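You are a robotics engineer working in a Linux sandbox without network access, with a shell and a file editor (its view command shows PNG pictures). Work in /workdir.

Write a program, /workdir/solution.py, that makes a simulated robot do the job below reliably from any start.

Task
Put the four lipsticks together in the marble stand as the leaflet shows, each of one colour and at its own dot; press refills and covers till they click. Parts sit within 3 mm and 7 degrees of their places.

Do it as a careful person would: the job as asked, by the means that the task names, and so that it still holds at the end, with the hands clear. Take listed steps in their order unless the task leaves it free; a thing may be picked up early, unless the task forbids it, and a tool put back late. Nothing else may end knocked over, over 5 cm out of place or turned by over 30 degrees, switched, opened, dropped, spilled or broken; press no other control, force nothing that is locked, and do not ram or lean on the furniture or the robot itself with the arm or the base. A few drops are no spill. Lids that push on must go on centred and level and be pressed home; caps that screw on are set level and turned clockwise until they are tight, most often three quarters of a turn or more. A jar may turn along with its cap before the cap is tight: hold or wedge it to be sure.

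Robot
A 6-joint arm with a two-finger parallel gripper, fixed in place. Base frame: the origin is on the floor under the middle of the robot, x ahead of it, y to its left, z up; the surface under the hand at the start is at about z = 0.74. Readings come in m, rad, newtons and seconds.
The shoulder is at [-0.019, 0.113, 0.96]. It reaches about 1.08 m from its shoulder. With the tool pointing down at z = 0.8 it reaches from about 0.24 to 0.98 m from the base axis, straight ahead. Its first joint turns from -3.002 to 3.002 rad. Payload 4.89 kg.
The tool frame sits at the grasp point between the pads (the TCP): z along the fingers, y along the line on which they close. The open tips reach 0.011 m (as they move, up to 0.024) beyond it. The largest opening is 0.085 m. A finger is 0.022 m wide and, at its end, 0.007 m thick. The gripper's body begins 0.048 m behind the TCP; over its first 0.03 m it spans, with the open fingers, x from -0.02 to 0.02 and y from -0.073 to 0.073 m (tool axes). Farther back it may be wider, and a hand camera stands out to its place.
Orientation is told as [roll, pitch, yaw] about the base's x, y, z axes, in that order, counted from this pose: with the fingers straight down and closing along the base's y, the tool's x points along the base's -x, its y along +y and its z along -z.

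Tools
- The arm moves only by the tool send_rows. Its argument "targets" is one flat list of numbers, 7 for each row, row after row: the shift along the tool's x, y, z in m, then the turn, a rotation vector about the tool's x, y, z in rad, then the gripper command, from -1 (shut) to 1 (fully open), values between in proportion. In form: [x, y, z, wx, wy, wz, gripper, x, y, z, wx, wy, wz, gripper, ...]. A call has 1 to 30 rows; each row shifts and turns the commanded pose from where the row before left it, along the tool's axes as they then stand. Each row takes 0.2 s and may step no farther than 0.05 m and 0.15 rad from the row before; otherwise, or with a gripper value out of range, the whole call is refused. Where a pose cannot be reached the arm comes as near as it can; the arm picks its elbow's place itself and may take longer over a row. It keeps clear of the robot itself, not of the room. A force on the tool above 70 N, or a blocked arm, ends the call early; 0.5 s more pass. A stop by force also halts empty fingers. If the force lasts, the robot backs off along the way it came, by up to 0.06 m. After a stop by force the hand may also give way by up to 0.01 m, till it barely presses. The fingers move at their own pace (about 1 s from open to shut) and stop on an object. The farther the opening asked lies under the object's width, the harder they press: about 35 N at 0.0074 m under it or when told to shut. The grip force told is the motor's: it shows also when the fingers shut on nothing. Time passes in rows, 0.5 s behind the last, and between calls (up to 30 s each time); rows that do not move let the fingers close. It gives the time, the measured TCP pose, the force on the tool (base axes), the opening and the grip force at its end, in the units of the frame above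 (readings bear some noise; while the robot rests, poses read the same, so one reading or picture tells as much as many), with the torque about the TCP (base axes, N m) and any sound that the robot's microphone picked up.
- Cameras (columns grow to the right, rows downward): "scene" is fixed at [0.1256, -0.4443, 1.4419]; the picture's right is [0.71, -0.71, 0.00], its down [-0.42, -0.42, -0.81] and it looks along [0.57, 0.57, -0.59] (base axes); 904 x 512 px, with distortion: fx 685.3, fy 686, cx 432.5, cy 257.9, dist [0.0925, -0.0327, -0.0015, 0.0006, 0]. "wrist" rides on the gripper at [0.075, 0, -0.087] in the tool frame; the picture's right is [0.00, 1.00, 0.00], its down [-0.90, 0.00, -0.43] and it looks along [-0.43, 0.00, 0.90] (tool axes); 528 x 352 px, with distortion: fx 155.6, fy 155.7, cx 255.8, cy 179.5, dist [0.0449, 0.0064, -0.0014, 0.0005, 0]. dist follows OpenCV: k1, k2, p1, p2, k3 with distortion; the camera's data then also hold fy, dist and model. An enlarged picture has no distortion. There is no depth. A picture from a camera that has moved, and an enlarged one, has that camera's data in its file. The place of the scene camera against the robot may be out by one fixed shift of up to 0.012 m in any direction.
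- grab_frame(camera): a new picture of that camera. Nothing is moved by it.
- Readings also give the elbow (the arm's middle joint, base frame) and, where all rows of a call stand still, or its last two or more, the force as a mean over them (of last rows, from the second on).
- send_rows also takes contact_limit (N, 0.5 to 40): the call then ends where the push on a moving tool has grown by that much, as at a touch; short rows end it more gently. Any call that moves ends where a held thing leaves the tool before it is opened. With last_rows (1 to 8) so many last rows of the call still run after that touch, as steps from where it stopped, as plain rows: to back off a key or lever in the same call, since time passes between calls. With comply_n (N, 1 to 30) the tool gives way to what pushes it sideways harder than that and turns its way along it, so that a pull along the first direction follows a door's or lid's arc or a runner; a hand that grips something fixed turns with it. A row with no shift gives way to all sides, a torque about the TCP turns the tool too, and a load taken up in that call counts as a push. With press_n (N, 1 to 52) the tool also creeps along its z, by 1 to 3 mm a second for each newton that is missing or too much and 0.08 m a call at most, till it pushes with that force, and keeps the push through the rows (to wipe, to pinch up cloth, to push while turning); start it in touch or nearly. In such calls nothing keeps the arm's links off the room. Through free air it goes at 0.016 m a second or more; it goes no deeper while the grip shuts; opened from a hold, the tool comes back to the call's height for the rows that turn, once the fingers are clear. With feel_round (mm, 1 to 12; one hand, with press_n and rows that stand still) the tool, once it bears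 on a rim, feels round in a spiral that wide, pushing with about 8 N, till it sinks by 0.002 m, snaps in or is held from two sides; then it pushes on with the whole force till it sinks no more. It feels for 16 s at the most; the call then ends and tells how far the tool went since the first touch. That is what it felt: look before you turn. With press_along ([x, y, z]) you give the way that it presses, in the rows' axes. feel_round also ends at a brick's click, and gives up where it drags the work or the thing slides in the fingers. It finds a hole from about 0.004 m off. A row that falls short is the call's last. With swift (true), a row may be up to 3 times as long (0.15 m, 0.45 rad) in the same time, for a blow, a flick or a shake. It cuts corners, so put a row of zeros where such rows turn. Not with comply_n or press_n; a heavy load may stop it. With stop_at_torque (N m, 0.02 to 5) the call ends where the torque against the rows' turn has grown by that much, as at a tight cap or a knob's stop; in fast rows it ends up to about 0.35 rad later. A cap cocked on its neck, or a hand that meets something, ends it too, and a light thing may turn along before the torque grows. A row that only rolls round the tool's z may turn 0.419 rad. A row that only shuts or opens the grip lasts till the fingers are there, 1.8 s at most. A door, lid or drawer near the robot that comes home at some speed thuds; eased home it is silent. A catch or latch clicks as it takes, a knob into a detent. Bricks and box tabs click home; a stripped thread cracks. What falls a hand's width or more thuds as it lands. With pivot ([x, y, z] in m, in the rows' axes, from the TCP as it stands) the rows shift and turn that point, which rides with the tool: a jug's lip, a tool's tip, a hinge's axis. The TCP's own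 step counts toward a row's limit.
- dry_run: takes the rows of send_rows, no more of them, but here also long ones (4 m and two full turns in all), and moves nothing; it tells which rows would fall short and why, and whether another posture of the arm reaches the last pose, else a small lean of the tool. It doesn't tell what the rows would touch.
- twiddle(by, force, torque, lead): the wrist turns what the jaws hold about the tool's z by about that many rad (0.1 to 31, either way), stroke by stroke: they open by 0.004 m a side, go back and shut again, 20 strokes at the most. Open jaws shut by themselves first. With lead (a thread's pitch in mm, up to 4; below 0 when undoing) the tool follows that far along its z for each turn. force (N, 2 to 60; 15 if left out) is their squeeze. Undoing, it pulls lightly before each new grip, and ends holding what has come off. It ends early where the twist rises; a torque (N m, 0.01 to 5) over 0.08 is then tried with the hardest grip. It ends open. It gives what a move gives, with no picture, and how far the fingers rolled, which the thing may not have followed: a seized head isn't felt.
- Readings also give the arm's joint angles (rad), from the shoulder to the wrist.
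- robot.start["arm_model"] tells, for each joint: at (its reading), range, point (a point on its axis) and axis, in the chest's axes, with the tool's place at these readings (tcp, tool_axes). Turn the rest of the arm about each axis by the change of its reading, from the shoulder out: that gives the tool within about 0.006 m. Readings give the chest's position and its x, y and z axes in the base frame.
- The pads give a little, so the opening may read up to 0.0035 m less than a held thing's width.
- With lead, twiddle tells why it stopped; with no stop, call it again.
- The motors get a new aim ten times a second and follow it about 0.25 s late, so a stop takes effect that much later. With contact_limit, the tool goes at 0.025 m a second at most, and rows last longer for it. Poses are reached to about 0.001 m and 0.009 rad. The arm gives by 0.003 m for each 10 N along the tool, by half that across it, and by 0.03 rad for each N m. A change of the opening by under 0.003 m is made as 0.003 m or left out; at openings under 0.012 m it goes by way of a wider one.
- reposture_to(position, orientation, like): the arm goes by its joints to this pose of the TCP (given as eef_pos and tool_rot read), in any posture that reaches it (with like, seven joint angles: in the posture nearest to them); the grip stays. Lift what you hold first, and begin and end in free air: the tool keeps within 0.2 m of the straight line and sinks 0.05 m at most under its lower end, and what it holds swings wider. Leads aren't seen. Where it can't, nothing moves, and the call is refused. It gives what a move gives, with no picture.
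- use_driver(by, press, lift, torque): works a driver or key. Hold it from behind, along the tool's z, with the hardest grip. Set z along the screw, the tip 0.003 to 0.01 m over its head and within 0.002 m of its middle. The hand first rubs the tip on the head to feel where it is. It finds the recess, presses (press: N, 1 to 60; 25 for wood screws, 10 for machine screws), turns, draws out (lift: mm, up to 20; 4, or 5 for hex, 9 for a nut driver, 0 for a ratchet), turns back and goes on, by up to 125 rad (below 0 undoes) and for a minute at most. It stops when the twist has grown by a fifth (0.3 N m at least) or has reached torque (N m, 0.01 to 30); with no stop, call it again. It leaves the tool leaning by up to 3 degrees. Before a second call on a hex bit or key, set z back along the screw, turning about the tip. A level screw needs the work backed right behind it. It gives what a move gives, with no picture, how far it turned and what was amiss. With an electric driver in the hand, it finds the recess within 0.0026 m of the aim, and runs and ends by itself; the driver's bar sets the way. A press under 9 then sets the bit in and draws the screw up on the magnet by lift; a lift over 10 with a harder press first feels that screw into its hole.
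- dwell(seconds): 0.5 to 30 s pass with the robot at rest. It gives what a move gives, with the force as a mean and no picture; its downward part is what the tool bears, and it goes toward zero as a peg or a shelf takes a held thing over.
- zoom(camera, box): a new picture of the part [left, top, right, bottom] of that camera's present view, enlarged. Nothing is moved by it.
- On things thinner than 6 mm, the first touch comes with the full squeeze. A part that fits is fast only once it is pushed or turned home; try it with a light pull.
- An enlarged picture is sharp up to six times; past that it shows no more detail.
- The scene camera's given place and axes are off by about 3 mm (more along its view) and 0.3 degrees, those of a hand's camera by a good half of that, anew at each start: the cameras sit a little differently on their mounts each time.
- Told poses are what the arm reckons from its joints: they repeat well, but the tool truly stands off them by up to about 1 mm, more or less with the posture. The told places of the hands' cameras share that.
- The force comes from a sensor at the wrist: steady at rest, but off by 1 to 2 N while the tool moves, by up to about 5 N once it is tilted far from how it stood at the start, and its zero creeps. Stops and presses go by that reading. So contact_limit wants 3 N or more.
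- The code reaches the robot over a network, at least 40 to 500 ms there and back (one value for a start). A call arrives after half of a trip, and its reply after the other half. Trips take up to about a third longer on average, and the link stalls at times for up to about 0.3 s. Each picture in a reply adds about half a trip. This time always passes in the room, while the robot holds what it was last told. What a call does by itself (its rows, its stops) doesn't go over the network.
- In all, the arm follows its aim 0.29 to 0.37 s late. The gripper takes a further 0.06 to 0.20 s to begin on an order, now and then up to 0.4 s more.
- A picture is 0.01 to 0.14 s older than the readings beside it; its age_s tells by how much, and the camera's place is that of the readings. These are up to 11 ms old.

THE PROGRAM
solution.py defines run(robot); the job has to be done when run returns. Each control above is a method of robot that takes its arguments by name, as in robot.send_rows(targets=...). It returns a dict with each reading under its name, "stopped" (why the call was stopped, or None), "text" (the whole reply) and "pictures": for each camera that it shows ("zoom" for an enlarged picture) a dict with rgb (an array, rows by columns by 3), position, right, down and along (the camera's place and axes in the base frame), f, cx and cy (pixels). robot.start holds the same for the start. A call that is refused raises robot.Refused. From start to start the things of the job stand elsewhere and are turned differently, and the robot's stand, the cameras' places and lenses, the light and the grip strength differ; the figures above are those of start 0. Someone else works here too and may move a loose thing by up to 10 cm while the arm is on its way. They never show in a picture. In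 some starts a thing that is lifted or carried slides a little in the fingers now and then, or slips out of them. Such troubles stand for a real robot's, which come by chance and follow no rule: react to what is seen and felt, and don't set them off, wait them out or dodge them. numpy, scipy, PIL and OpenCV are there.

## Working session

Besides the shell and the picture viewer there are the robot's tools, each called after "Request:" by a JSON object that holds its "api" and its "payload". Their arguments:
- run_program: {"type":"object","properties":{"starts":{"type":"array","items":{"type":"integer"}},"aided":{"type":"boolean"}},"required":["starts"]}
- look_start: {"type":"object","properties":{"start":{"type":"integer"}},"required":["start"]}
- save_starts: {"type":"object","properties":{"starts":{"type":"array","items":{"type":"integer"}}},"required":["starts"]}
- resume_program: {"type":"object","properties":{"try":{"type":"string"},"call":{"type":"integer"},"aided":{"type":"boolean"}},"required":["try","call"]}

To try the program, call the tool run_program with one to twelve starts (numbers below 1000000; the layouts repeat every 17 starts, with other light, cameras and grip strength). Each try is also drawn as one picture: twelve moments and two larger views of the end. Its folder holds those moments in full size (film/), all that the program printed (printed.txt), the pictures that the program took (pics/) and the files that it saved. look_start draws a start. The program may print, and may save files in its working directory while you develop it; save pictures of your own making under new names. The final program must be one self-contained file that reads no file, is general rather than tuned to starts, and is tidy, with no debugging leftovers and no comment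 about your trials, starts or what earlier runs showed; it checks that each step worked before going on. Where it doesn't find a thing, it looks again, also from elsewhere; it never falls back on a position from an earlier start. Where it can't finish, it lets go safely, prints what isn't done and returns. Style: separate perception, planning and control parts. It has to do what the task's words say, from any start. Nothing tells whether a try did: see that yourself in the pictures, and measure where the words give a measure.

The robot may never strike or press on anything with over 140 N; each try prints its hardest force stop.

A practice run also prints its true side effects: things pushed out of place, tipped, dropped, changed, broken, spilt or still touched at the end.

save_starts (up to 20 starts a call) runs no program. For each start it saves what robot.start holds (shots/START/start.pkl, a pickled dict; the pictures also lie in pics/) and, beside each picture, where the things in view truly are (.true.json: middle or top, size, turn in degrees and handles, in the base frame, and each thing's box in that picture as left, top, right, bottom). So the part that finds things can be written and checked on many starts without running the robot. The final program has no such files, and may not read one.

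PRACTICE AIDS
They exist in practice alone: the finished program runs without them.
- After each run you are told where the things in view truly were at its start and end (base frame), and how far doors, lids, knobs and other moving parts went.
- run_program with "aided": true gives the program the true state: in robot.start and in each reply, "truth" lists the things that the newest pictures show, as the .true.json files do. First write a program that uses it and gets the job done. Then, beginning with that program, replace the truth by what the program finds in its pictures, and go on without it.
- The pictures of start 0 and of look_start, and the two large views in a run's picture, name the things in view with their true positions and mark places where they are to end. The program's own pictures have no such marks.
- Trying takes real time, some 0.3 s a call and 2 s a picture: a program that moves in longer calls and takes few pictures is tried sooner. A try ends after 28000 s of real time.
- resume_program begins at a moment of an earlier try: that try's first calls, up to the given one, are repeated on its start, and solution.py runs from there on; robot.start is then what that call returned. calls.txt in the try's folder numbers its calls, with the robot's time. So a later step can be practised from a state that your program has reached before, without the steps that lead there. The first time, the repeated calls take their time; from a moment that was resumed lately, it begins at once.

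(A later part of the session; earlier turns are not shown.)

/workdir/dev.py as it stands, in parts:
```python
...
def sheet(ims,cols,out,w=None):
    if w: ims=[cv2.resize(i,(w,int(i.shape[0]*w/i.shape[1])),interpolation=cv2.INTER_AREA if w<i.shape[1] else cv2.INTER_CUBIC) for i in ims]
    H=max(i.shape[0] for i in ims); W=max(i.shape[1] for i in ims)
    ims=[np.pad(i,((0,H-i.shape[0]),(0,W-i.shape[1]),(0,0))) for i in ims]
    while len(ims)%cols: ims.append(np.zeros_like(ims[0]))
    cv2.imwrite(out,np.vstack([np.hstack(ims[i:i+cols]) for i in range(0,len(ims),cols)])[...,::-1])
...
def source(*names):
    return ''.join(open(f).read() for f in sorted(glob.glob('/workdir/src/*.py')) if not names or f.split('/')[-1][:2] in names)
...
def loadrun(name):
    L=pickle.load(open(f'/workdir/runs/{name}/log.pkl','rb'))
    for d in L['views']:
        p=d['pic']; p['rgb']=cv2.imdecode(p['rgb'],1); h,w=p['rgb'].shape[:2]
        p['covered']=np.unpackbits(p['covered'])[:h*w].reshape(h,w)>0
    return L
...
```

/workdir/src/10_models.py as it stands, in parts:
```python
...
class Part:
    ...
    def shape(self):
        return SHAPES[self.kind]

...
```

Request:
{"api": "run_program", "payload": {"starts": [1,0,2,3,4,5,6,7,10,11,12,13], "aided": true}}

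```text
start 1: the program ran to its end; ended at 901 s after 654 calls; force stops 0; side effects: none; picture: runs/020_start1/film.png
truly, at the start (base frame, m): lipstick case middle [0.589, 0.395, 0.766], turned 129.0 degrees; lipstick case middle [0.574, 0.705, 0.758], turned 130.0 degrees; lipstick case middle [0.566, 0.242, 0.75], turned 88.0 degrees; lipstick case middle [0.63, 0.571, 0.769], turned -90.0 degrees; lipstick refill middle [0.678, 0.753, 0.749], turned -90.0 degrees; lipstick cover middle [0.772, 0.022, 0.757], turned -31.0 degrees; lipstick refill middle [0.79, 0.526, 0.748], turned -18.0 degrees; lipstick cover middle [0.711, 0.038, 0.758], turned -170.0 degrees; lipstick refill middle [0.792, 0.579, 0.749], turned 108.0 degrees; lipstick cover middle [0.624, -0.014, 0.759], turned 93.0 degrees; lipstick refill middle [0.798, 0.341, 0.748], turned 62.0 degrees; lipstick cover middle [0.778, 0.076, 0.75], turned -91.0 degrees; lipstick stand middle [0.672, 0.315, 0.761], turned -90.0 degrees; lipstick work board middle [0.675, 0.315, 0.75], turned -90.0 degrees
truly, at the end (base frame, m): lipstick case middle [0.681, 0.388, 0.776], turned 107.0 degrees; lipstick case middle [0.681, 0.34, 0.776], turned 92.0 degrees; lipstick case middle [0.681, 0.292, 0.776], turned 3.0 degrees; lipstick case middle [0.682, 0.243, 0.776], turned -127.0 degrees; lipstick cover middle [0.681, 0.388, 0.818], turned -144.0 degrees; lipstick cover middle [0.681, 0.34, 0.818], turned -167.0 degrees; lipstick cover middle [0.681, 0.292, 0.818], turned 107.0 degrees; lipstick cover middle [0.682, 0.243, 0.818], turned -86.0 degrees; lipstick stand middle [0.672, 0.315, 0.761], turned -90.0 degrees; lipstick work board middle [0.675, 0.315, 0.75], turned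 -90.0 degrees; lipstick leaflet middle [0.93, 0.315, 0.873], turned -90.0 degrees
red refill: stopped in row 5: the held thing left the tool; the commanded pose is now the measured one

start 0: the program ran to its end; ended at 780 s after 555 calls; force stops 0; side effects: none; picture: runs/020_start0/film.png
truly, at the start (base frame, m): lipstick case middle [0.75, 0.427, 0.758], turned 51.0 degrees; lipstick case middle [0.602, 0.389, 0.75], turned -91.0 degrees; lipstick case middle [0.849, 0.307, 0.75], turned 90.0 degrees; lipstick case middle [0.596, 0.312, 0.75], turned 93.0 degrees; lipstick refill middle [0.645, 0.258, 0.756], turned -18.0 degrees; lipstick cover middle [0.685, -0.127, 0.758], turned -21.0 degrees; lipstick refill middle [0.788, -0.073, 0.757], turned -63.0 degrees; lipstick cover middle [0.883, -0.224, 0.751], turned -179.0 degrees; lipstick refill middle [0.691, 0.456, 0.749], turned -71.0 degrees; lipstick cover middle [0.644, -0.084, 0.758], turned 83.0 degrees; lipstick refill middle [0.838, 0.202, 0.748], turned 113.0 degrees; lipstick cover middle [0.601, -0.145, 0.751], turned 176.0 degrees; pink pyjama shorts middle [0.721, 0.634, 0.781], its own corners (two of the hem, then the upper outer ends) [[0.677, 0.649, 0.745], [0.685, 0.538, 0.746], [0.798, 0.534, 0.745], [0.82, 0.663, 0.747]], the middle of its top edge [0.749, 0.568, 0.745], 17% lying open
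truly, at the end (base frame, m): lipstick case middle [0.731, 0.137, 0.776], turned 133.0 degrees; lipstick case middle [0.731, 0.09, 0.776], turned -147.0 degrees; lipstick case middle [0.731, 0.041, 0.776], turned 137.0 degrees; lipstick case middle [0.732, -0.007, 0.776], turned 118.0 degrees; lipstick cover middle [0.731, 0.137, 0.818], turned 152.0 degrees; lipstick cover middle [0.731, 0.09, 0.818], turned -144.0 degrees; lipstick cover middle [0.731, 0.041, 0.818], turned 176.0 degrees; lipstick cover middle [0.732, -0.007, 0.818], turned 18.0 degrees; lipstick stand middle [0.722, 0.065, 0.761], turned -90.0 degrees; lipstick work board middle [0.725, 0.065, 0.75], turned -90.0 degrees; lipstick leaflet middle [0.972, 0.048, 0.873], turned -90.0 degrees

start 2: the program ran to its end; ended at 822 s after 580 calls; force stops 0; side effects: none; picture: runs/020_start2/film.png
truly, at the start (base frame, m): lipstick case middle [0.657, 0.404, 0.766], turned -151.0 degrees; lipstick case middle [0.695, 0.741, 0.758], turned -116.0 degrees; lipstick case middle [0.641, 0.516, 0.766], turned 63.0 degrees; lipstick case middle [0.622, 0.597, 0.758], turned 124.0 degrees; lipstick refill middle [0.548, 0.466, 0.749], turned -176.0 degrees; lipstick cover middle [0.662, 0.204, 0.759], turned -64.0 degrees; lipstick refill middle [0.798, 0.238, 0.757], turned -108.0 degrees; lipstick cover middle [0.63, 0.117, 0.757], turned -179.0 degrees; lipstick refill middle [0.872, 0.626, 0.749], turned -6.0 degrees; lipstick cover middle [0.811, -0.006, 0.75], turned -91.0 degrees; lipstick refill middle [0.837, 0.537, 0.748], turned 78.0 degrees; lipstick cover middle [0.567, 0.316, 0.751], turned -10.0 degrees; lipstick stand middle [0.722, 0.365, 0.761], turned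 -90.0 degrees; lipstick work board middle [0.725, 0.365, 0.75], turned -90.0 degrees
truly, at the end (base frame, m): lipstick case middle [0.732, 0.437, 0.776], turned -115.0 degrees; lipstick case middle [0.73, 0.389, 0.776], turned -95.0 degrees; lipstick case middle [0.731, 0.342, 0.776], turned 83.0 degrees; lipstick case middle [0.73, 0.293, 0.776], turned 130.0 degrees; lipstick cover middle [0.732, 0.437, 0.818], turned -170.0 degrees; lipstick cover middle [0.73, 0.389, 0.818], turned 153.0 degrees; lipstick cover middle [0.731, 0.342, 0.818], turned 109.0 degrees; lipstick cover middle [0.73, 0.293, 0.818], turned 107.0 degrees; lipstick stand middle [0.722, 0.365, 0.761], turned -90.0 degrees; lipstick work board middle [0.725, 0.365, 0.75], turned -90.0 degrees; lipstick leaflet middle [0.975, 0.279, 0.873], turned -91.0 degrees
purple case: it has moved
orange refill: it has shifted

start 3: the program ran to its end; ended at 1761 s after 1087 calls; force stops 0; side effects: none; picture: runs/020_start3/film.png
truly, at the start (base frame, m): lipstick case middle [0.654, 0.424, 0.766], turned 127.0 degrees; lipstick case middle [0.596, 0.639, 0.758], turned 116.0 degrees; lipstick case middle [0.828, 0.698, 0.758], turned 102.0 degrees; lipstick case middle [0.68, 0.621, 0.769], turned -90.0 degrees; lipstick refill middle [0.613, 0.467, 0.75], turned -131.0 degrees; lipstick cover middle [0.66, 0.151, 0.759], turned 43.0 degrees; lipstick refill middle [0.792, 0.47, 0.757], turned 130.0 degrees; lipstick cover middle [0.678, 0.107, 0.759], turned 134.0 degrees; lipstick refill middle [0.742, 0.712, 0.756], turned -84.0 degrees; lipstick cover middle [0.804, 0.125, 0.758], turned 113.0 degrees; lipstick refill middle [0.836, 0.373, 0.75], turned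 33.0 degrees; lipstick cover middle [0.734, 0.017, 0.758], turned 90.0 degrees
truly, at the end (base frame, m): lipstick case middle [0.731, 0.436, 0.776], turned -135.0 degrees; lipstick case middle [0.73, 0.389, 0.776], turned -171.0 degrees; lipstick case middle [0.73, 0.342, 0.776], turned -164.0 degrees; lipstick case middle [0.73, 0.293, 0.776], turned 7.0 degrees; lipstick cover middle [0.731, 0.436, 0.818], turned -34.0 degrees; lipstick cover middle [0.73, 0.389, 0.818], turned 173.0 degrees; lipstick cover middle [0.73, 0.342, 0.818], turned 151.0 degrees; lipstick cover middle [0.73, 0.293, 0.818], turned 141.0 degrees; lipstick stand middle [0.722, 0.365, 0.761], turned -90.0 degrees; lipstick work board middle [0.725, 0.365, 0.75], turned -90.0 degrees; lipstick leaflet middle [0.98, 0.382, 0.873], turned -89.0 degrees
pink case: it has moved
pink case: it has moved
pink case: it has moved
pink refill: stopped in row 15: the held thing left the tool; the commanded pose is now the measured one

start 4: the program ran to its end; ended at 762 s after 488 calls; force stops 0; side effects: none; picture: runs/020_start4/film.png
truly, at the start (base frame, m): lipstick case middle [0.702, 0.679, 0.758], turned 124.0 degrees; lipstick case middle [0.539, 0.66, 0.766], turned 103.0 degrees; lipstick case middle [0.505, 0.154, 0.75], turned 94.0 degrees; lipstick case middle [0.541, 0.431, 0.766], turned 144.0 degrees; lipstick refill middle [0.552, 0.368, 0.756], turned 70.0 degrees; lipstick cover middle [0.461, 0.279, 0.751], turned 5.0 degrees; lipstick refill middle [0.696, 0.294, 0.756], turned 112.0 degrees; lipstick cover middle [0.57, 0.023, 0.758], turned -59.0 degrees; lipstick refill middle [0.487, 0.483, 0.749], turned 9.0 degrees; lipstick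 cover middle [0.588, 0.101, 0.758], turned -123.0 degrees; lipstick refill middle [0.743, 0.276, 0.748], turned -33.0 degrees; lipstick cover middle [0.689, 0.056, 0.758], turned 177.0 degrees; lipstick stand middle [0.622, 0.315, 0.761], turned -90.0 degrees; lipstick work board middle [0.625, 0.315, 0.75], turned -90.0 degrees
truly, at the end (base frame, m): lipstick case middle [0.631, 0.387, 0.776], turned 100.0 degrees; lipstick case middle [0.631, 0.34, 0.776], turned 65.0 degrees; lipstick case middle [0.631, 0.291, 0.776], turned 84.0 degrees; lipstick case middle [0.631, 0.242, 0.776], turned 105.0 degrees; lipstick cover middle [0.631, 0.387, 0.818], turned 171.0 degrees; lipstick cover middle [0.631, 0.34, 0.818], turned 172.0 degrees; lipstick cover middle [0.631, 0.291, 0.818], turned 146.0 degrees; lipstick cover middle [0.631, 0.242, 0.818], turned -43.0 degrees; lipstick stand middle [0.622, 0.315, 0.761], turned -90.0 degrees; lipstick work board middle [0.625, 0.315, 0.75], turned -90.0 degrees; lipstick leaflet middle [0.88, 0.315, 0.873], turned -90.0 degrees

start 5: the program ran to its end; ended at 863 s after 558 calls; force stops 0; side effects: none; picture: runs/020_start5/film.png
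truly, at the start (base frame, m): lipstick case middle [0.68, 0.413, 0.769], turned -69.0 degrees; lipstick case middle [0.605, 0.563, 0.758], turned 137.0 degrees; lipstick case middle [0.837, 0.505, 0.75], turned 83.0 degrees; lipstick case middle [0.848, 0.617, 0.75], turned 92.0 degrees; lipstick refill middle [0.597, 0.386, 0.749], turned 41.0 degrees; lipstick cover middle [0.737, -0.173, 0.751], turned -79.0 degrees; lipstick refill middle [0.845, 0.332, 0.748], turned 17.0 degrees; lipstick cover middle [0.668, 0.061, 0.758], turned -15.0 degrees; lipstick refill middle [0.543, 0.52, 0.749], turned -25.0 degrees; lipstick cover middle [0.571, 0.042, 0.751], turned -1.0 degrees; lipstick refill middle [0.864, 0.441, 0.749], turned 169.0 degrees; lipstick cover middle [0.679, -0.035, 0.758], turned 34.0 degrees
truly, at the end (base frame, m): lipstick case middle [0.73, 0.337, 0.776], turned -93.0 degrees; lipstick case middle [0.73, 0.289, 0.776], turned 115.0 degrees; lipstick case middle [0.73, 0.241, 0.776], turned -157.0 degrees; lipstick case middle [0.73, 0.193, 0.776], turned 131.0 degrees; lipstick cover middle [0.73, 0.337, 0.818], turned 61.0 degrees; lipstick cover middle [0.73, 0.289, 0.818], turned -170.0 degrees; lipstick cover middle [0.73, 0.241, 0.818], turned -151.0 degrees; lipstick cover middle [0.73, 0.193, 0.818], turned -168.0 degrees; lipstick stand middle [0.722, 0.265, 0.761], turned -90.0 degrees; lipstick work board middle [0.725, 0.265, 0.75], turned -90.0 degrees; lipstick leaflet middle [0.98, 0.265, 0.873], turned -90.0 degrees

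start 6: the program ran to its end; ended at 850 s after 568 calls; force stops 0; side effects: none; picture: runs/020_start6/film.png
truly, at the start (base frame, m): lipstick case middle [0.207, 0.645, 0.75], turned 135.0 degrees; lipstick case middle [0.016, 0.911, 0.758], turned 38.0 degrees; lipstick case middle [0.055, 0.804, 0.75], turned 135.0 degrees; lipstick case middle [0.166, 0.7, 0.75], turned 137.0 degrees; lipstick refill middle [0.159, 0.978, 0.757], turned -136.0 degrees; lipstick cover middle [0.438, 0.479, 0.758], turned 110.0 degrees; lipstick refill middle [0.493, 0.595, 0.757], turned -172.0 degrees; lipstick cover middle [0.394, 0.533, 0.759], turned -143.0 degrees; lipstick refill middle [0.085, 0.981, 0.748], turned 126.0 degrees; lipstick cover middle [0.615, 0.532, 0.758], turned 147.0 degrees; lipstick refill middle [0.282, 0.918, 0.748], turned -90.0 degrees; lipstick cover middle [0.592, 0.68, 0.75], turned 79.0 degrees
truly, at the end (base frame, m): lipstick case middle [0.279, 0.755, 0.776], turned 152.0 degrees; lipstick case middle [0.313, 0.72, 0.776], turned 88.0 degrees; lipstick case middle [0.346, 0.687, 0.776], turned -121.0 degrees; lipstick case middle [0.381, 0.653, 0.776], turned -154.0 degrees; lipstick cover middle [0.279, 0.755, 0.818], turned -121.0 degrees; lipstick cover middle [0.313, 0.72, 0.818], turned -150.0 degrees; lipstick cover middle [0.346, 0.687, 0.818], turned -141.0 degrees; lipstick cover middle [0.381, 0.653, 0.818], turned -164.0 degrees; lipstick stand middle [0.323, 0.698, 0.761], turned -45.0 degrees; lipstick work board middle [0.325, 0.7, 0.75], turned -45.0 degrees; lipstick leaflet middle [0.475, 0.897, 0.873], turned -44.0 degrees

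start 7: the program ran to its end; ended at 768 s after 560 calls; force stops 0; side effects: none; picture: runs/020_start7/film.png
truly, at the start (base frame, m): lipstick case middle [0.58, -0.324, 0.766], turned 157.0 degrees; lipstick case middle [0.788, -0.054, 0.758], turned -144.0 degrees; lipstick case middle [0.688, -0.176, 0.75], turned 46.0 degrees; lipstick case middle [0.668, -0.235, 0.766], turned -117.0 degrees; lipstick refill middle [0.901, -0.148, 0.748], turned 27.0 degrees; lipstick cover middle [0.425, -0.451, 0.755], turned 147.0 degrees; lipstick refill middle [0.828, -0.357, 0.748], turned -146.0 degrees; lipstick cover middle [0.622, -0.313, 0.759], turned -111.0 degrees; lipstick refill middle [0.891, -0.252, 0.756], turned 121.0 degrees; lipstick cover middle [0.491, -0.466, 0.759], turned 85.0 degrees; lipstick refill middle [0.804, -0.285, 0.781], turned -135.0 degrees; lipstick cover middle [0.387, -0.569, 0.759], turned -28.0 degrees
truly, at the end (base frame, m): lipstick case middle [0.684, -0.348, 0.776], turned 67.0 degrees; lipstick case middle [0.65, -0.382, 0.776], turned 107.0 degrees; lipstick case middle [0.616, -0.416, 0.776], turned -136.0 degrees; lipstick case middle [0.582, -0.451, 0.776], turned -25.0 degrees; lipstick cover middle [0.684, -0.348, 0.818], turned 108.0 degrees; lipstick cover middle [0.65, -0.382, 0.818], turned 87.0 degrees; lipstick cover middle [0.616, -0.416, 0.818], turned 127.0 degrees; lipstick cover middle [0.582, -0.451, 0.818], turned 134.0 degrees; lipstick stand middle [0.627, -0.394, 0.761], turned -135.0 degrees; lipstick work board middle [0.629, -0.396, 0.75], turned -135.0 degrees; lipstick leaflet middle [0.818, -0.549, 0.873], turned -135.0 degrees
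pink case: it has moved

start 10: the program ran to its end; ended at 842 s after 551 calls; force stops 0; side effects: none; picture: runs/020_start10/film.png
truly, at the start (base frame, m): lipstick case middle [0.599, 0.275, 0.766], turned 47.0 degrees; lipstick case middle [0.55, 0.67, 0.758], turned 32.0 degrees; lipstick case middle [0.589, 0.555, 0.766], turned 163.0 degrees; lipstick case middle [0.63, 0.571, 0.769], turned -90.0 degrees; lipstick refill middle [0.785, 0.662, 0.751], turned -57.0 degrees; lipstick cover middle [0.726, 0.083, 0.759], turned 172.0 degrees; lipstick refill middle [0.791, 0.225, 0.748], turned 55.0 degrees; lipstick cover middle [0.729, 0.031, 0.759], turned -135.0 degrees; lipstick refill middle [0.59, 0.449, 0.756], turned -161.0 degrees; lipstick cover middle [0.636, 0.145, 0.759], turned 176.0 degrees; lipstick refill middle [0.802, 0.468, 0.748], turned -136.0 degrees; lipstick cover middle [0.71, -0.009, 0.758], turned 167.0 degrees; lipstick stand middle [0.672, 0.315, 0.761], turned -90.0 degrees; lipstick work board middle [0.675, 0.315, 0.75], turned -90.0 degrees
truly, at the end (base frame, m): lipstick case middle [0.681, 0.387, 0.776], turned 67.0 degrees; lipstick case middle [0.681, 0.338, 0.776], turned 54.0 degrees; lipstick case middle [0.681, 0.29, 0.776], turned 170.0 degrees; lipstick case middle [0.681, 0.243, 0.776], turned -81.0 degrees; lipstick cover middle [0.681, 0.387, 0.818], turned 95.0 degrees; lipstick cover middle [0.681, 0.338, 0.818], turned -79.0 degrees; lipstick cover middle [0.681, 0.29, 0.818], turned -95.0 degrees; lipstick cover middle [0.681, 0.243, 0.818], turned -103.0 degrees; lipstick stand middle [0.672, 0.315, 0.761], turned -90.0 degrees; lipstick work board middle [0.675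, 0.315, 0.75], turned -90.0 degrees; lipstick leaflet middle [0.93, 0.315, 0.873], turned -90.0 degrees

start 11: the program ran to its end; ended at 1547 s after 1446 calls; force stops 0; side effects: none; picture: runs/020_start11/film.png
truly, at the start (base frame, m): lipstick case middle [0.605, -0.012, 0.766], turned 50.0 degrees; lipstick case middle [0.59, 0.22, 0.766], turned 123.0 degrees; lipstick case middle [0.66, 0.304, 0.75], turned -175.0 degrees; lipstick case middle [0.787, 0.263, 0.75], turned -86.0 degrees; lipstick refill middle [0.765, 0.216, 0.756], turned 145.0 degrees; lipstick cover middle [0.657, -0.492, 0.751], turned 57.0 degrees; lipstick refill middle [0.783, -0.025, 0.75], turned -6.0 degrees; lipstick cover middle [0.61, -0.092, 0.759], turned 73.0 degrees; lipstick refill middle [0.488, 0.093, 0.749], turned -4.0 degrees; lipstick cover middle [0.584, -0.287, 0.758], turned 99.0 degrees; lipstick refill middle [0.778, -0.058, 0.753], turned 57.0 degrees; lipstick cover middle [0.729, -0.348, 0.759], turned -43.0 degrees; lipstick work board middle [0.675, -0.085, 0.75], turned -90.0 degrees; lipstick stand middle [0.672, -0.085, 0.761], turned -90.0 degrees
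truly, at the end (base frame, m): lipstick case middle [0.682, -0.012, 0.776], turned -158.0 degrees; lipstick case middle [0.681, -0.061, 0.776], turned -41.0 degrees; lipstick case middle [0.681, -0.109, 0.776], turned 79.0 degrees; lipstick case middle [0.681, -0.157, 0.776], turned 83.0 degrees; lipstick cover middle [0.682, -0.012, 0.818], turned 9.0 degrees; lipstick cover middle [0.681, -0.061, 0.818], turned 25.0 degrees; lipstick refill middle [0.25, 0.098, 0.749], turned -7.0 degrees; lipstick cover middle [0.584, -0.287, 0.758], turned 99.0 degrees; lipstick cover middle [0.681, -0.157, 0.818], turned 175.0 degrees; lipstick stand middle [0.672, -0.085, 0.761], turned -90.0 degrees; lipstick work board middle [0.675, -0.085, 0.75], turned -90.0 degrees; lipstick leaflet middle [0.93, -0.085, 0.873], turned -90.0 degrees
orange case: it has moved
pink refill: stopped in row 26: the held thing left the tool; the commanded pose is now the measured one
orange refill: stopped in row 11: the held thing left the tool; the commanded pose is now the measured one
orange refill: it was not found
orange refill: it was not found
orange refill: it was not found
purple refill: stopped in row 20: the held thing left the tool; the commanded pose is now the measured one
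orange refill: it was not found
orange refill: it was not found
orange refill: it was not found
orange refill: it was not found
orange refill: it was not found
orange refill: it was not found
orange refill: it was not found
orange refill: it was not found
orange refill: it was not found
orange refill: it was not found
orange refill: it was not found
orange refill: it was not found
pink cover: stopped in row 7: the held thing left the tool; the commanded pose is now the measured one
Not done: the orange refill is not in its place.
Not done: the orange cover is not in its place.

start 12: the program ran to its end; ended at 849 s after 551 calls; force stops 0; side effects: none; picture: runs/020_start12/film.png
truly, at the start (base frame, m): lipstick case middle [0.513, 0.52, 0.75], turned -91.0 degrees; lipstick case middle [0.535, 0.749, 0.758], turned -135.0 degrees; lipstick case middle [0.523, 0.477, 0.758], turned -36.0 degrees; lipstick case middle [0.58, 0.621, 0.769], turned -90.0 degrees; lipstick refill middle [0.734, 0.674, 0.75], turned 60.0 degrees; lipstick cover middle [0.546, 0.266, 0.759], turned -169.0 degrees; lipstick refill middle [0.739, 0.493, 0.748], turned -71.0 degrees; lipstick cover middle [0.479, 0.438, 0.751], turned -42.0 degrees; lipstick refill middle [0.736, 0.598, 0.748], turned -8.0 degrees; lipstick cover middle [0.659, 0.041, 0.758], turned 174.0 degrees; lipstick refill middle [0.759, 0.582, 0.748], turned -45.0 degrees; lipstick cover middle [0.707, 0.019, 0.758], turned 26.0 degrees
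truly, at the end (base frame, m): lipstick case middle [0.631, 0.436, 0.776], turned -152.0 degrees; lipstick case middle [0.632, 0.389, 0.776], turned -114.0 degrees; lipstick case middle [0.632, 0.34, 0.776], turned -17.0 degrees; lipstick case middle [0.632, 0.292, 0.776], turned -68.0 degrees; lipstick cover middle [0.631, 0.436, 0.818], turned -158.0 degrees; lipstick cover middle [0.632, 0.389, 0.818], turned -117.0 degrees; lipstick cover middle [0.632, 0.34, 0.818], turned -145.0 degrees; lipstick cover middle [0.632, 0.292, 0.818], turned -137.0 degrees; lipstick stand middle [0.622, 0.365, 0.761], turned -90.0 degrees; lipstick work board middle [0.625, 0.365, 0.75], turned -90.0 degrees; lipstick leaflet middle [0.88, 0.365, 0.873], turned -90.0 degrees

start 13: the program ran to its end; ended at 995 s after 615 calls; force stops 0; side effects: none; picture: runs/020_start13/film.png
truly, at the start (base frame, m): lipstick case middle [0.68, 0.567, 0.769], turned -90.0 degrees; lipstick case middle [0.599, 0.65, 0.758], turned 124.0 degrees; lipstick case middle [0.612, 0.214, 0.75], turned 92.0 degrees; lipstick case middle [0.642, 0.483, 0.766], turned 118.0 degrees; lipstick refill middle [0.643, 0.558, 0.756], turned 161.0 degrees; lipstick cover middle [0.81, -0.028, 0.751], turned 118.0 degrees; lipstick refill middle [0.837, 0.515, 0.75], turned 48.0 degrees; lipstick cover middle [0.803, 0.083, 0.758], turned 140.0 degrees; lipstick refill middle [0.811, 0.663, 0.756], turned 22.0 degrees; lipstick cover middle [0.646, 0.289, 0.758], turned 134.0 degrees; lipstick refill middle [0.798, 0.286, 0.757], turned 67.0 degrees; lipstick cover middle [0.689, 0.212, 0.759], turned 177.0 degrees; lipstick stand middle [0.722, 0.365, 0.761], turned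 -90.0 degrees; lipstick work board middle [0.725, 0.365, 0.75], turned -90.0 degrees
truly, at the end (base frame, m): lipstick case middle [0.729, 0.437, 0.776], turned -127.0 degrees; lipstick case middle [0.73, 0.388, 0.776], turned 64.0 degrees; lipstick case middle [0.73, 0.34, 0.776], turned 28.0 degrees; lipstick case middle [0.73, 0.293, 0.776], turned 76.0 degrees; lipstick cover middle [0.729, 0.437, 0.818], turned 17.0 degrees; lipstick cover middle [0.73, 0.388, 0.818], turned -65.0 degrees; lipstick cover middle [0.73, 0.34, 0.818], turned -168.0 degrees; lipstick cover middle [0.73, 0.293, 0.818], turned 123.0 degrees; lipstick stand middle [0.721, 0.365, 0.761], turned -90.0 degrees; lipstick work board middle [0.725, 0.365, 0.75], turned -90.0 degrees; lipstick leaflet middle [0.98, 0.365, 0.873], turned -90.0 degrees
```

```bash
cd /workdir; for s in 0 1 2 3 4 5 6 7 10 11 12 13; do echo -n "$s: "; grep "==" runs/020_start$s/log.txt | awk '{k[$4]=$5} END{for(i in k) if(k[i]>2) printf "%s:%s ",i,k[i]}'; echo -n " press:"; grep -c "press " runs/020_start$s/log.txt | tr '\n' ' '; tail -1 runs/020_start$s/log.txt; done; grep -v -E "push|height" runs/020_start3/log.txt | awk '/== case-pink/{p=1} /== refill-red/{p=0} p' | cut -c1-140 | head -70
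```

```text
0: case-orange:4  press:5 [555 780] END cpu 56.84
1: refill-red:6  press:0 [654 901] END cpu 80.35
2: refill-orange:5  press:2 [580 821] END cpu 66.77
3: case-pink:10 refill-orange:3  press:3 [1087 1760] END cpu 131.66
4:  press:0 [488 761] END cpu 52.01
5: case-orange:3  press:0 [558 862] END cpu 54.02
6: refill-red:3  press:5 [568 850] END cpu 54.30
7:  press:5 [560 767] END cpu 64.73
10:  press:0 [551 842] END cpu 60.74
11: case-orange:3 cover-pink:3 refill-orange:16  press:2 [1446 1546] END cpu 192.91
12:  press:6 [551 849] END cpu 58.61
13: refill-orange:3  press:6 [615 994] END cpu 70.53
[87 123] == case-pink 1
[93 133] checked case-pink 0.94 0.48 0.87
[93 133] look case-pink d[-0.2, 0.4, 0.0] 0.0deg true[-0.9, 0.5, -1.4] 0
[97 139] checked case-pink 0.93 0.57 0.88
[97 139] look case-pink d[0.1, -0.1, 0.0] 0.0deg true[-0.8, 0.4, -1.4] 0
[97 139] grasp True 1.0(a45A r0 g5.0 d16.0 h29 w21)
[100 147] down d[0.5, 0.3, -0.6] 0.2deg [2.0, -0.5, -1.7]
[101 149] shut 0.0204 31.80 [2.2, -0.7, -2.0]
[105 157] held d[-0.6, 1.0, 0.0] 0.2deg 0.94 0.0204 true[-1.0, -0.1, -1.2] 0
[106 157] stand d[-0.1, 0.2, 0.2] 0.0deg 0.98
[108 164] over d[0.1, -0.6, 0.3] 0.1deg true[-0.4, 0.8, -0.9] 0
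[109 167] slide -0.13 [0.0, -0.1] [-0.2, 0.8, 2.6]
[114 177] inspect d[-0.1, 0.2, -0.0] 0.0deg 1.00
[114 177] == case-orange 1
[120 187] checked case-orange 0.87 0.49 0.82
[120 187] look case-orange d[-0.4, 0.1, 0.0] 0.0deg true[-1.0, 0.2, -1.4] 0
[124 192] checked case-orange 0.89 0.40 0.90
[124 192] look case-orange d[0.1, 0.0, 0.0] 0.0deg true[-0.9, 0.2, -1.4] 0
[124 192] grasp True 1.0(a45A r0 g5.0 d16.0 h29 w21)
[127 200] down d[0.1, -0.1, -0.6] 0.2deg [2.3, -0.7, -1.8]
[128 202] shut 0.0209 31.80 [2.0, -0.9, -1.7]
[132 210] held d[-0.5, 0.9, -0.0] 0.1deg 0.94 0.0209 true[-1.2, -0.3, -1.8] 0
[133 210] stand d[-0.1, -0.0, -0.1] 0.0deg 0.96
[135 216] over d[0.9, 0.2, 0.2] 0.2deg true[0.0, 0.5, -1.2] 0
[136 219] slide 0.23 [0.6, 0.1] [-0.6, -0.2, 3.7]
[142 230] inspect d[-0.0, -0.0, 0.0] 0.0deg 0.99
[142 230] == case-purple 1
[147 240] checked case-purple 0.92 0.67 0.85
[147 240] look case-purple d[-0.1, 0.6, 0.0] 0.0deg true[-0.7, 0.5, -1.3] 0
[151 245] checked case-purple 0.92 0.74 0.90
[151 245] look case-purple d[0.0, -0.0, 0.0] 0.0deg true[-0.7, 0.5, -1.3] 0
[151 245] grasp True 1.0(a45A r0 g5.0 d16.0 h29 w21)
[154 254] down d[-0.3, -0.9, -0.6] 0.4deg [2.4, -0.1, -1.5]
[155 255] shut 0.0209 31.40 [2.2, -0.1, -1.5]
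[159 264] held d[-0.1, 0.5, 0.3] 0.9deg 0.87 0.0209 true[-0.6, -1.0, -0.8] 1
[160 264] stand d[-0.0, -0.1, 0.2] 0.0deg 0.96
[162 270] over d[0.7, 0.1, -0.3] 0.4deg true[-0.3, 0.2, -1.5] -1
[163 273] slide 0.25 [1.0, -0.1] [-0.2, 0.2, 3.3]
[169 286] inspect d[0.1, -0.1, -0.0] 0.0deg 1.00
[169 286] == case-pink 2
[175 295] checked case-pink 0.41 -0.59 0.41
[175 295] checked case-pink 0.92 0.11 0.94
[222 335] survey 12
[228 354] checked case-pink 0.93 0.36 0.94
[228 354] look case-pink d[0.9, 0.6, 0.0] 0.0deg true[-0.4, 0.0, -1.4] 0
[232 361] checked case-pink 0.92 0.42 0.85
[232 361] look case-pink d[-0.0, -0.1, 0.0] 0.0deg true[-0.4, -0.1, -1.4] 0
[232 361] grasp True 0.9(a60A r0 g5.0 d11.0 h29 w21)
[235 369] down d[0.2, -0.5, -0.6] 0.4deg [2.4, 0.7, -1.7]
[236 371] shut 0.0209 31.30 [2.7, 0.8, -1.1]
[240 375] held d[1.5, -0.3, 0.3] 0.5deg 0.90 0.0209 true[-0.2, -0.2, -1.6] -0
[241 375] stand d[0.2, -0.0, 0.1] 0.0deg 1.00
[243 382] over d[1.0, 0.7, 0.2] 0.1deg true[0.6, -0.1, -1.1] 0
[244 385] slide -0.0098 [0.9, 0.3] [0.0, 0.1, 3.0]
[250 393] inspect d[-0.2, -0.1, -0.0] 0.0deg 0.99
[250 393] == case-orange 2
[256 402] checked case-orange 0.90 0.32 0.94
[256 402] look case-orange d[0.1, -0.4, -0.0] 0.0deg true[-0.3, -0.4, -1.4] 0
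[260 409] checked case-orange 0.89 0.40 0.82
[260 409] look case-orange d[0.0, -0.0, 0.0] 0.0deg true[-0.3, -0.4, -1.4] 0
[260 409] grasp True 0.9(a60A r0 g5.0 d11.0 h29 w21)
[263 417] down d[-0.1, 0.7, -0.3] 0.2deg [2.1, 0.6, -1.6]
[264 419] shut 0.0209 31.70 [2.2, 0.6, -0.9]
[268 423] held d[1.7, -1.0, 0.4] 0.4deg 1.00 0.0209 true[0.1, -0.4, -1.4] -0
[269 423] stand d[0.3, 0.1, -0.1] 0.0deg 1.00
[271 430] over d[-0.2, 0.3, 0.4] 0.2deg true[1.2, -0.4, -1.1] 0
[272 431] slide 15.62 [0.2, 0.2] [0.6, 0.8, 0.1]
[273 433] press {} 9.22 [0.5, 0.2] [3.7, 0.2, 0.2]
[274 435] slide 0.42 [0.9, -0.0] [0.3, 0.0, 1.1]
[279 442] inspect d[0.2, 0.1, -0.0] 0.0deg 0.99
```

```bash
cd /workdir && for s in 0 1 2 3 4 5 6 7 10 11 12 13; do echo -n "$s: "; grep "height" runs/020_start$s/log.txt | awk '{split($4,a,"-"); k=a[1]; if(!(k in m)||$6<m[k])m[k]=$6; if($5>r[k])r[k]=$5} END{for(k in m) printf "%s min %s rise %s | ",k,m[k],r[k]}'; grep checked runs/020_start$s/log.txt | awk '$5>0.75{if(!n++||$6<m)m=$6; if($7<l||!l)l=$7} END{printf "colour min %s latest min %s",m,l}'; echo; done; grep -B3 -A1 -h "has moved\|shifted\|not found" runs/020_start{2,3,7}/log.txt | grep -E "checked|SETB" | cut -c1-100
```

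```text
0: refill min 0.42 rise 0.0010 | case min 0.25 rise 0.0010 | cover min 0.75 rise  | colour min 0.38 latest min 0.66
1: refill min 0.45 rise 0.0010 | case min 0.23 rise 0.0010 | cover min 0.75 rise  | colour min 0.54 latest min 0.52
2: refill min 0.44 rise 0.0010 | case min 0.31 rise 0.0010 | cover min 0.68 rise 0.0010 | colour min 0.53 latest min 0.58
3: refill min 0.35 rise 0.0010 | case min 0.0290 rise 0.0010 | cover min 0.65 rise  | colour min 0.0863 latest min 0.82
4: refill min 0.47 rise 0.0010 | case min 0.45 rise  | cover min 0.84 rise  | colour min 0.51 latest min 0.83
5: refill min 0.41 rise 0.0010 | case min 0.14 rise 0.0010 | cover min 0.78 rise 0.0010 | colour min 0.23 latest min 0.75
6: refill min 0.40 rise 0.0010 | case min 0.44 rise  | cover min 0.80 rise 0.0010 | colour min 0.64 latest min 0.80
7: refill min 0.44 rise 0.0010 | case min 0.25 rise  | cover min 0.77 rise 0.0010 | colour min 0.62 latest min 0.82
10: refill min 0.44 rise 0.0020 | case min 0.32 rise  | cover min 0.80 rise  | colour min 0.56 latest min 0.74
11: refill min 0.43 rise 0.0010 | case min 0.0671 rise 0.0010 | cover min 0.71 rise 0.0010 | colour min 0.29 latest min 0.79
12: refill min 0.38 rise 0.0020 | case min 0.35 rise  | cover min 0.66 rise  | colour min 0.63 latest min 0.81
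13: refill min 0.42 rise 0.0010 | case min 0.43 rise  | cover min 0.78 rise 0.0010 | colour min 0.30 latest min 0.81
[151 185] checked case-purple 0.91 0.53 0.88
[155 189] checked case-purple 0.65 -0.0907 0.0662
[155 189] SETBACK purple case it has moved
[359 454] checked refill-orange 0.78 0.81 0.95
[359 454] checked refill-orange 0.78 0.81 0.95
[359 454] SETBACK orange refill it has shifted
[450 690] checked case-pink 0.91 0.18 0.88
[450 690] checked case-pink 0.90 0.18 0.89
[450 690] SETBACK pink case it has moved
[696 1048] checked case-pink 0.90 0.14 0.86
[696 1048] checked case-pink 0.90 0.14 0.87
[696 1048] SETBACK pink case it has moved
[707 1069] checked case-pink 0.93 0.17 0.95
[707 1069] checked case-pink 0.92 0.17 0.92
[707 1069] SETBACK pink case it has moved
[92 89] checked case-pink 0.91 0.62 0.85
[96 95] checked case-pink 0.63 -0.0390 0.00
[96 95] SETBACK pink case it has moved
```

```bash
cd /workdir && cat > my/v6.py <<'EOF'
from dev import *
exec(source('00','10','20','30','40','50'))
ims=[]
for s in (3,0,7,13):
    L=loadrun(f'020_start{s}')
    S=[d for d in L['views'] if d['tag']=='stand' and d['pic']['rgb'].shape[1]>560]
    for d in (S[3],S[-5]): ims.append(d['pic']['rgb'])
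print([i.shape for i in ims])
sheet(ims,2,'pics/a.png',760)
EOF
./py my/v6.py
```

```text
[(354, 998, 3), (354, 997, 3), (354, 994, 3), (354, 996, 3), (354, 993, 3), (354, 991, 3), (354, 991, 3), (354, 992, 3)]
```

View /workdir/pics/a.png

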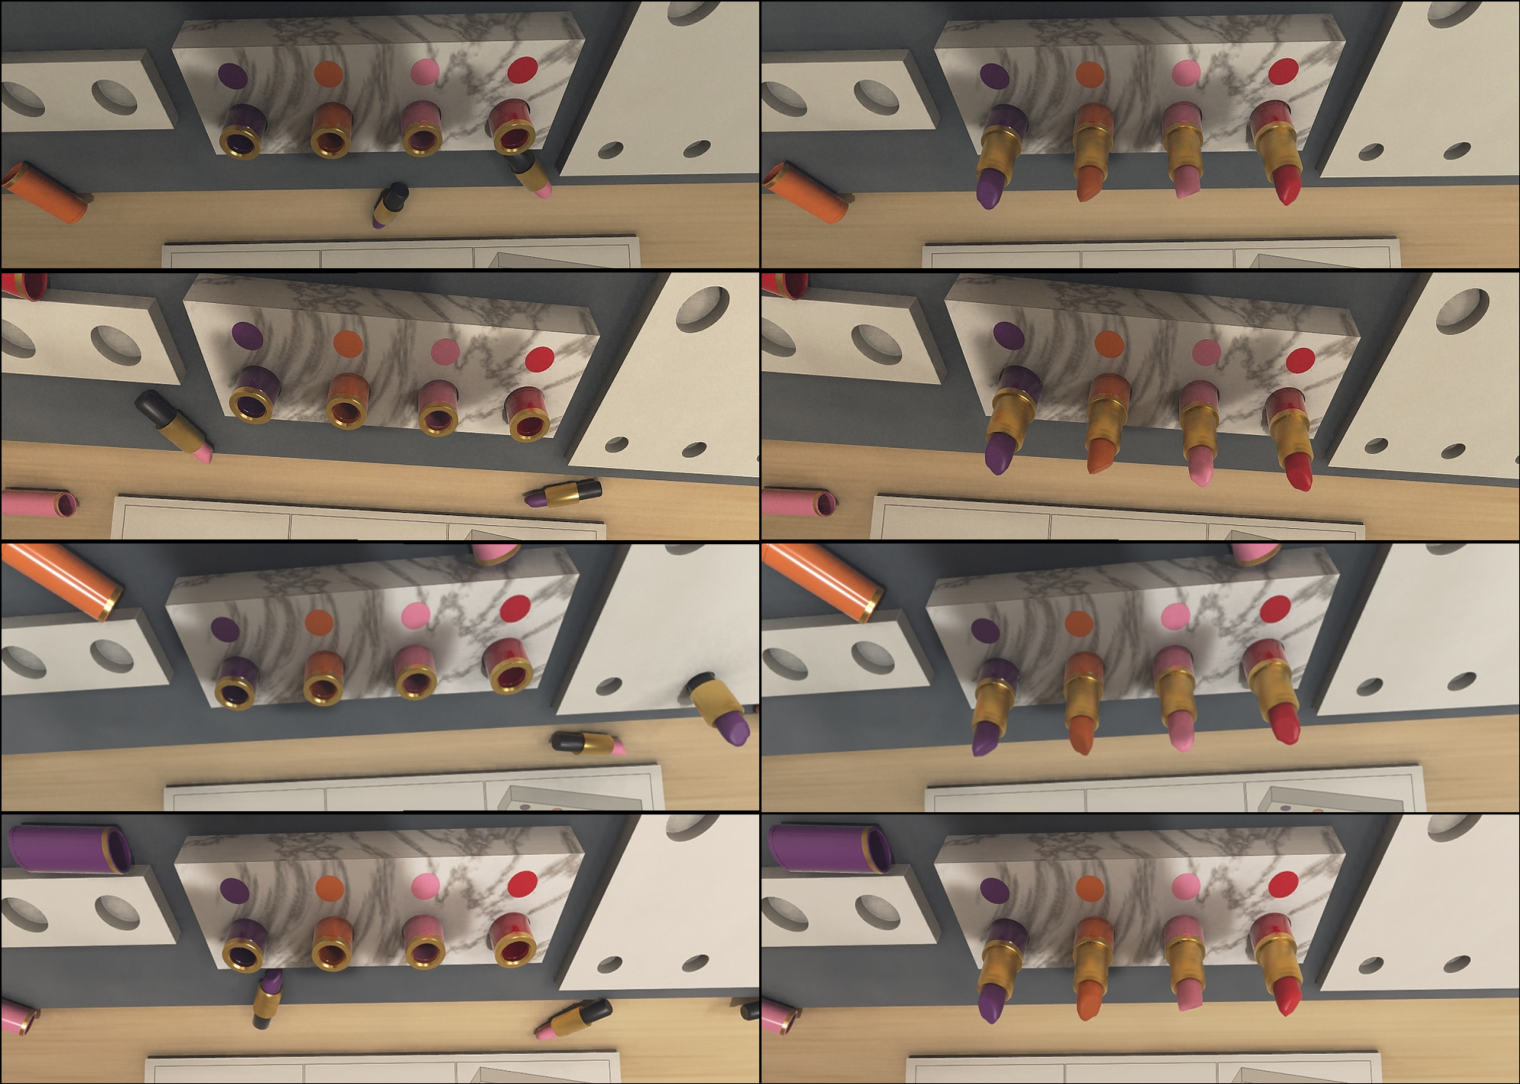

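```bash
cd /workdir && for s in 1 3 11; do grep -E -B4 -A8 "SETBACK.*left the tool" runs/020_start$s/log.txt | grep -E "grasp|shut|SETB|look|survey|held d" | cut -c1-110; done; head -c 1500 runs/020_start11/calls.txt
```

```text
[346 462] grasp False 5.0(a90B r-23 g1.3 d-1.2 h32 w17)
[350 469] shut 0.0157 36.30 [1.1, 0.7, -0.1]
[352 473] SETBACK red refill stopped in row 5: the held thing left the tool; the commanded pose is now the mea
[399 498] survey 12
[407 509] look refill-red d[0.3, 0.3, 0.0] 0.7deg true[1.4, 0.8, -0.0] 0
[411 517] look refill-red d[0.0, -0.0, 0.0] 0.1deg true[1.4, 0.9, -0.0] 0
[411 517] grasp False 4.1(a90B r11 g5.0 d3.0 h29 w17)
[747 1142] grasp False 3.4(a90A r2 g2.2 d5.0 h17 w17)
[751 1152] shut 0.0168 31.20 [0.8, -0.1, 0.2]
[753 1158] SETBACK pink refill stopped in row 15: the held thing left the tool; the commanded pose is now the 
[802 1202] survey 12
[808 1221] look refill-pink d[0.2, 0.7, 0.0] 1.4deg true[-1.1, 0.6, -1.9] 0
[812 1229] look refill-pink d[0.0, 0.0, 0.0] 0.0deg true[-1.1, 0.7, -1.9] 0
[812 1229] grasp True 2.6(a45A r-0 g5.0 d7.1 h29 w17)
[355 482] grasp False 2.1(a105A r12 g5.0 d5.0 h35 w17)
[359 490] shut 0.0168 39.40 [-0.1, 0.9, -0.1]
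[361 498] SETBACK pink refill stopped in row 26: the held thing left the tool; the commanded pose is now the m
[408 528] survey 12
[416 542] look refill-pink d[-0.1, -0.2, 0.0] 0.4deg true[0.6, 0.5, -1.2] 0
[420 550] look refill-pink d[-0.1, 0.0, 0.0] 0.1deg true[0.5, 0.5, -1.2] 0
[420 550] grasp True 2.3(a30A r0 g5.0 d7.1 h26 w17)
[456 604] grasp True 2.4(a30A r-1 g5.0 d7.1 h26 w17)
[460 611] shut 0.0168 40.20 [-2.4, 1.8, 2.6]
[462 616] SETBACK orange refill stopped in row 11: the held thing left the tool; the commanded pose is now the
[505 644] survey 11
[505 644] SETBACK orange refill it was not found
[551 680] survey 11
[551 680] SETBACK orange refill it was not found
[597 715] survey 11
[608 737] grasp False 1.5(a105A r2 g5.0 d5.0 h29 w17)
[612 744] shut 0.0168 39.90 [0.4, -0.4, 0.5]
[614 751] SETBACK purple refill stopped in row 20: the held thing left the tool; the commanded pose is now the
[661 780] survey 11
[667 795] look refill-purple d[-0.6, -0.2, 0.0] 0.1deg true[1.1, 0.3, -1.2] 0
[671 802] look refill-purple d[-0.0, 0.0, 0.0] 0.0deg true[1.0, 0.3, -1.2] 0
[671 802] grasp True 2.6(a75B r-3 g5.0 d5.0 h32 w17)
[1324 1393] grasp True 1.6(a30A r0 g5.0 d9.1 h29 w21)
[1328 1401] shut 0.0208 40.10 [-0.9, -1.0, 1.8]
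[1330 1405] SETBACK pink cover stopped in row 7: the held thing left the tool; the commanded pose is now the m
[1380 1435] survey 11
[1386 1450] look cover-pink d[1.0, -0.7, 0.0] 2.4deg true[0.4, -0.2, -1.2] 0
[1390 1458] look cover-pink d[-0.0, 0.1, 0.0] 0.0deg true[0.4, -0.2, -1.2] 0
[1390 1458] grasp True 1.6(a45A r-0 g5.0 d9.1 h32 w21)
1 0.1 s grab_frame
2 3.8 s send_rows
3 3.9 s zoom
4 4.1 s zoom
5 4.7 s zoom
6 4.9 s zoom
7 8.2 s send_rows
8 8.3 s zoom
9 8.6 s zoom
10 12.1 s send_rows
11 12.2 s zoom
12 12.5 s zoom
13 16.6 s send_rows
14 16.7 s zoom
15 17.0 s zoom
16 21.1 s send_rows
17 21.2 s zoom
18 21.7 s zoom
19 21.9 s zoom
20 22.1 s zoom
21 22.3 s zoom
22 22.6 s zoom
23 22.8 s zoom
24 23.0 s zoom
25 26.3 s send_rows
26 26.5 s zoom
27 26.7 s zoom
28 26.9 s zoom
29 27.2 s zoom
30 27.4 s zoom
31 27.6 s zoom
32 27.9 s zoom
33 28.1 s zoom
34 31.6 s send_rows
35 31.8 s zoom
36 32.0 s zoom
37 32.2 s zoom
38 32.5 s zoom
39 32.7 s zoom
40 32.9 s zoom
41 33.1 s zoom
42 33.4 s zoom
43 33.8 s zoom
44 36.9 s send_rows
45 37.0 s zoom
46 37.3 s zoom
47 37.5 s zoom
48 37.7 s zoom
49 37.9 s zoom
50 38.2 s zoom
51 38.4 s zoom
52 38.6 s zoom
53 41.8 s send_rows
54 42.0 s zoom
55 42.2 s zoom
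56 42.5 s zoom
57 42.7 s zoom
58 42.9 s zoom
59 43.2 s zoom
60 43.4 s zoom
61 43.6 s zoom
62 54.2 s send_rows
63 54.3 s zoom
64 54.5 s zoom
65 56.9 s send_rows
66 57.0 s zoom
67 57.3 s zoom
68 59.8 s send_rows
69 64.2 s send_rows
70 64.4 s zoom
71 64.6 s zoom
72 66.2 s send_rows
73 68.4 s send_rows
74 70.3 s send_rows
75 71.7 s send_rows
76 73.7 s send_rows
77 80.7 s send_rows
78 82.6 s send_rows
79 82.8 s zoom
80 83.0 s zoom
81 83.8 s zoom
82 85.6 s send_rows
83 87.0 s send_rows
84 88.4 s send_rows
85 90.2 s send_rows
86 92.2 s send_rows
87 93.4 s send_rows
88 95.3 s send_rows
89 101.2 s send_rows
90 101.3 s zoom
91 101.5 s zoom
92 1
```

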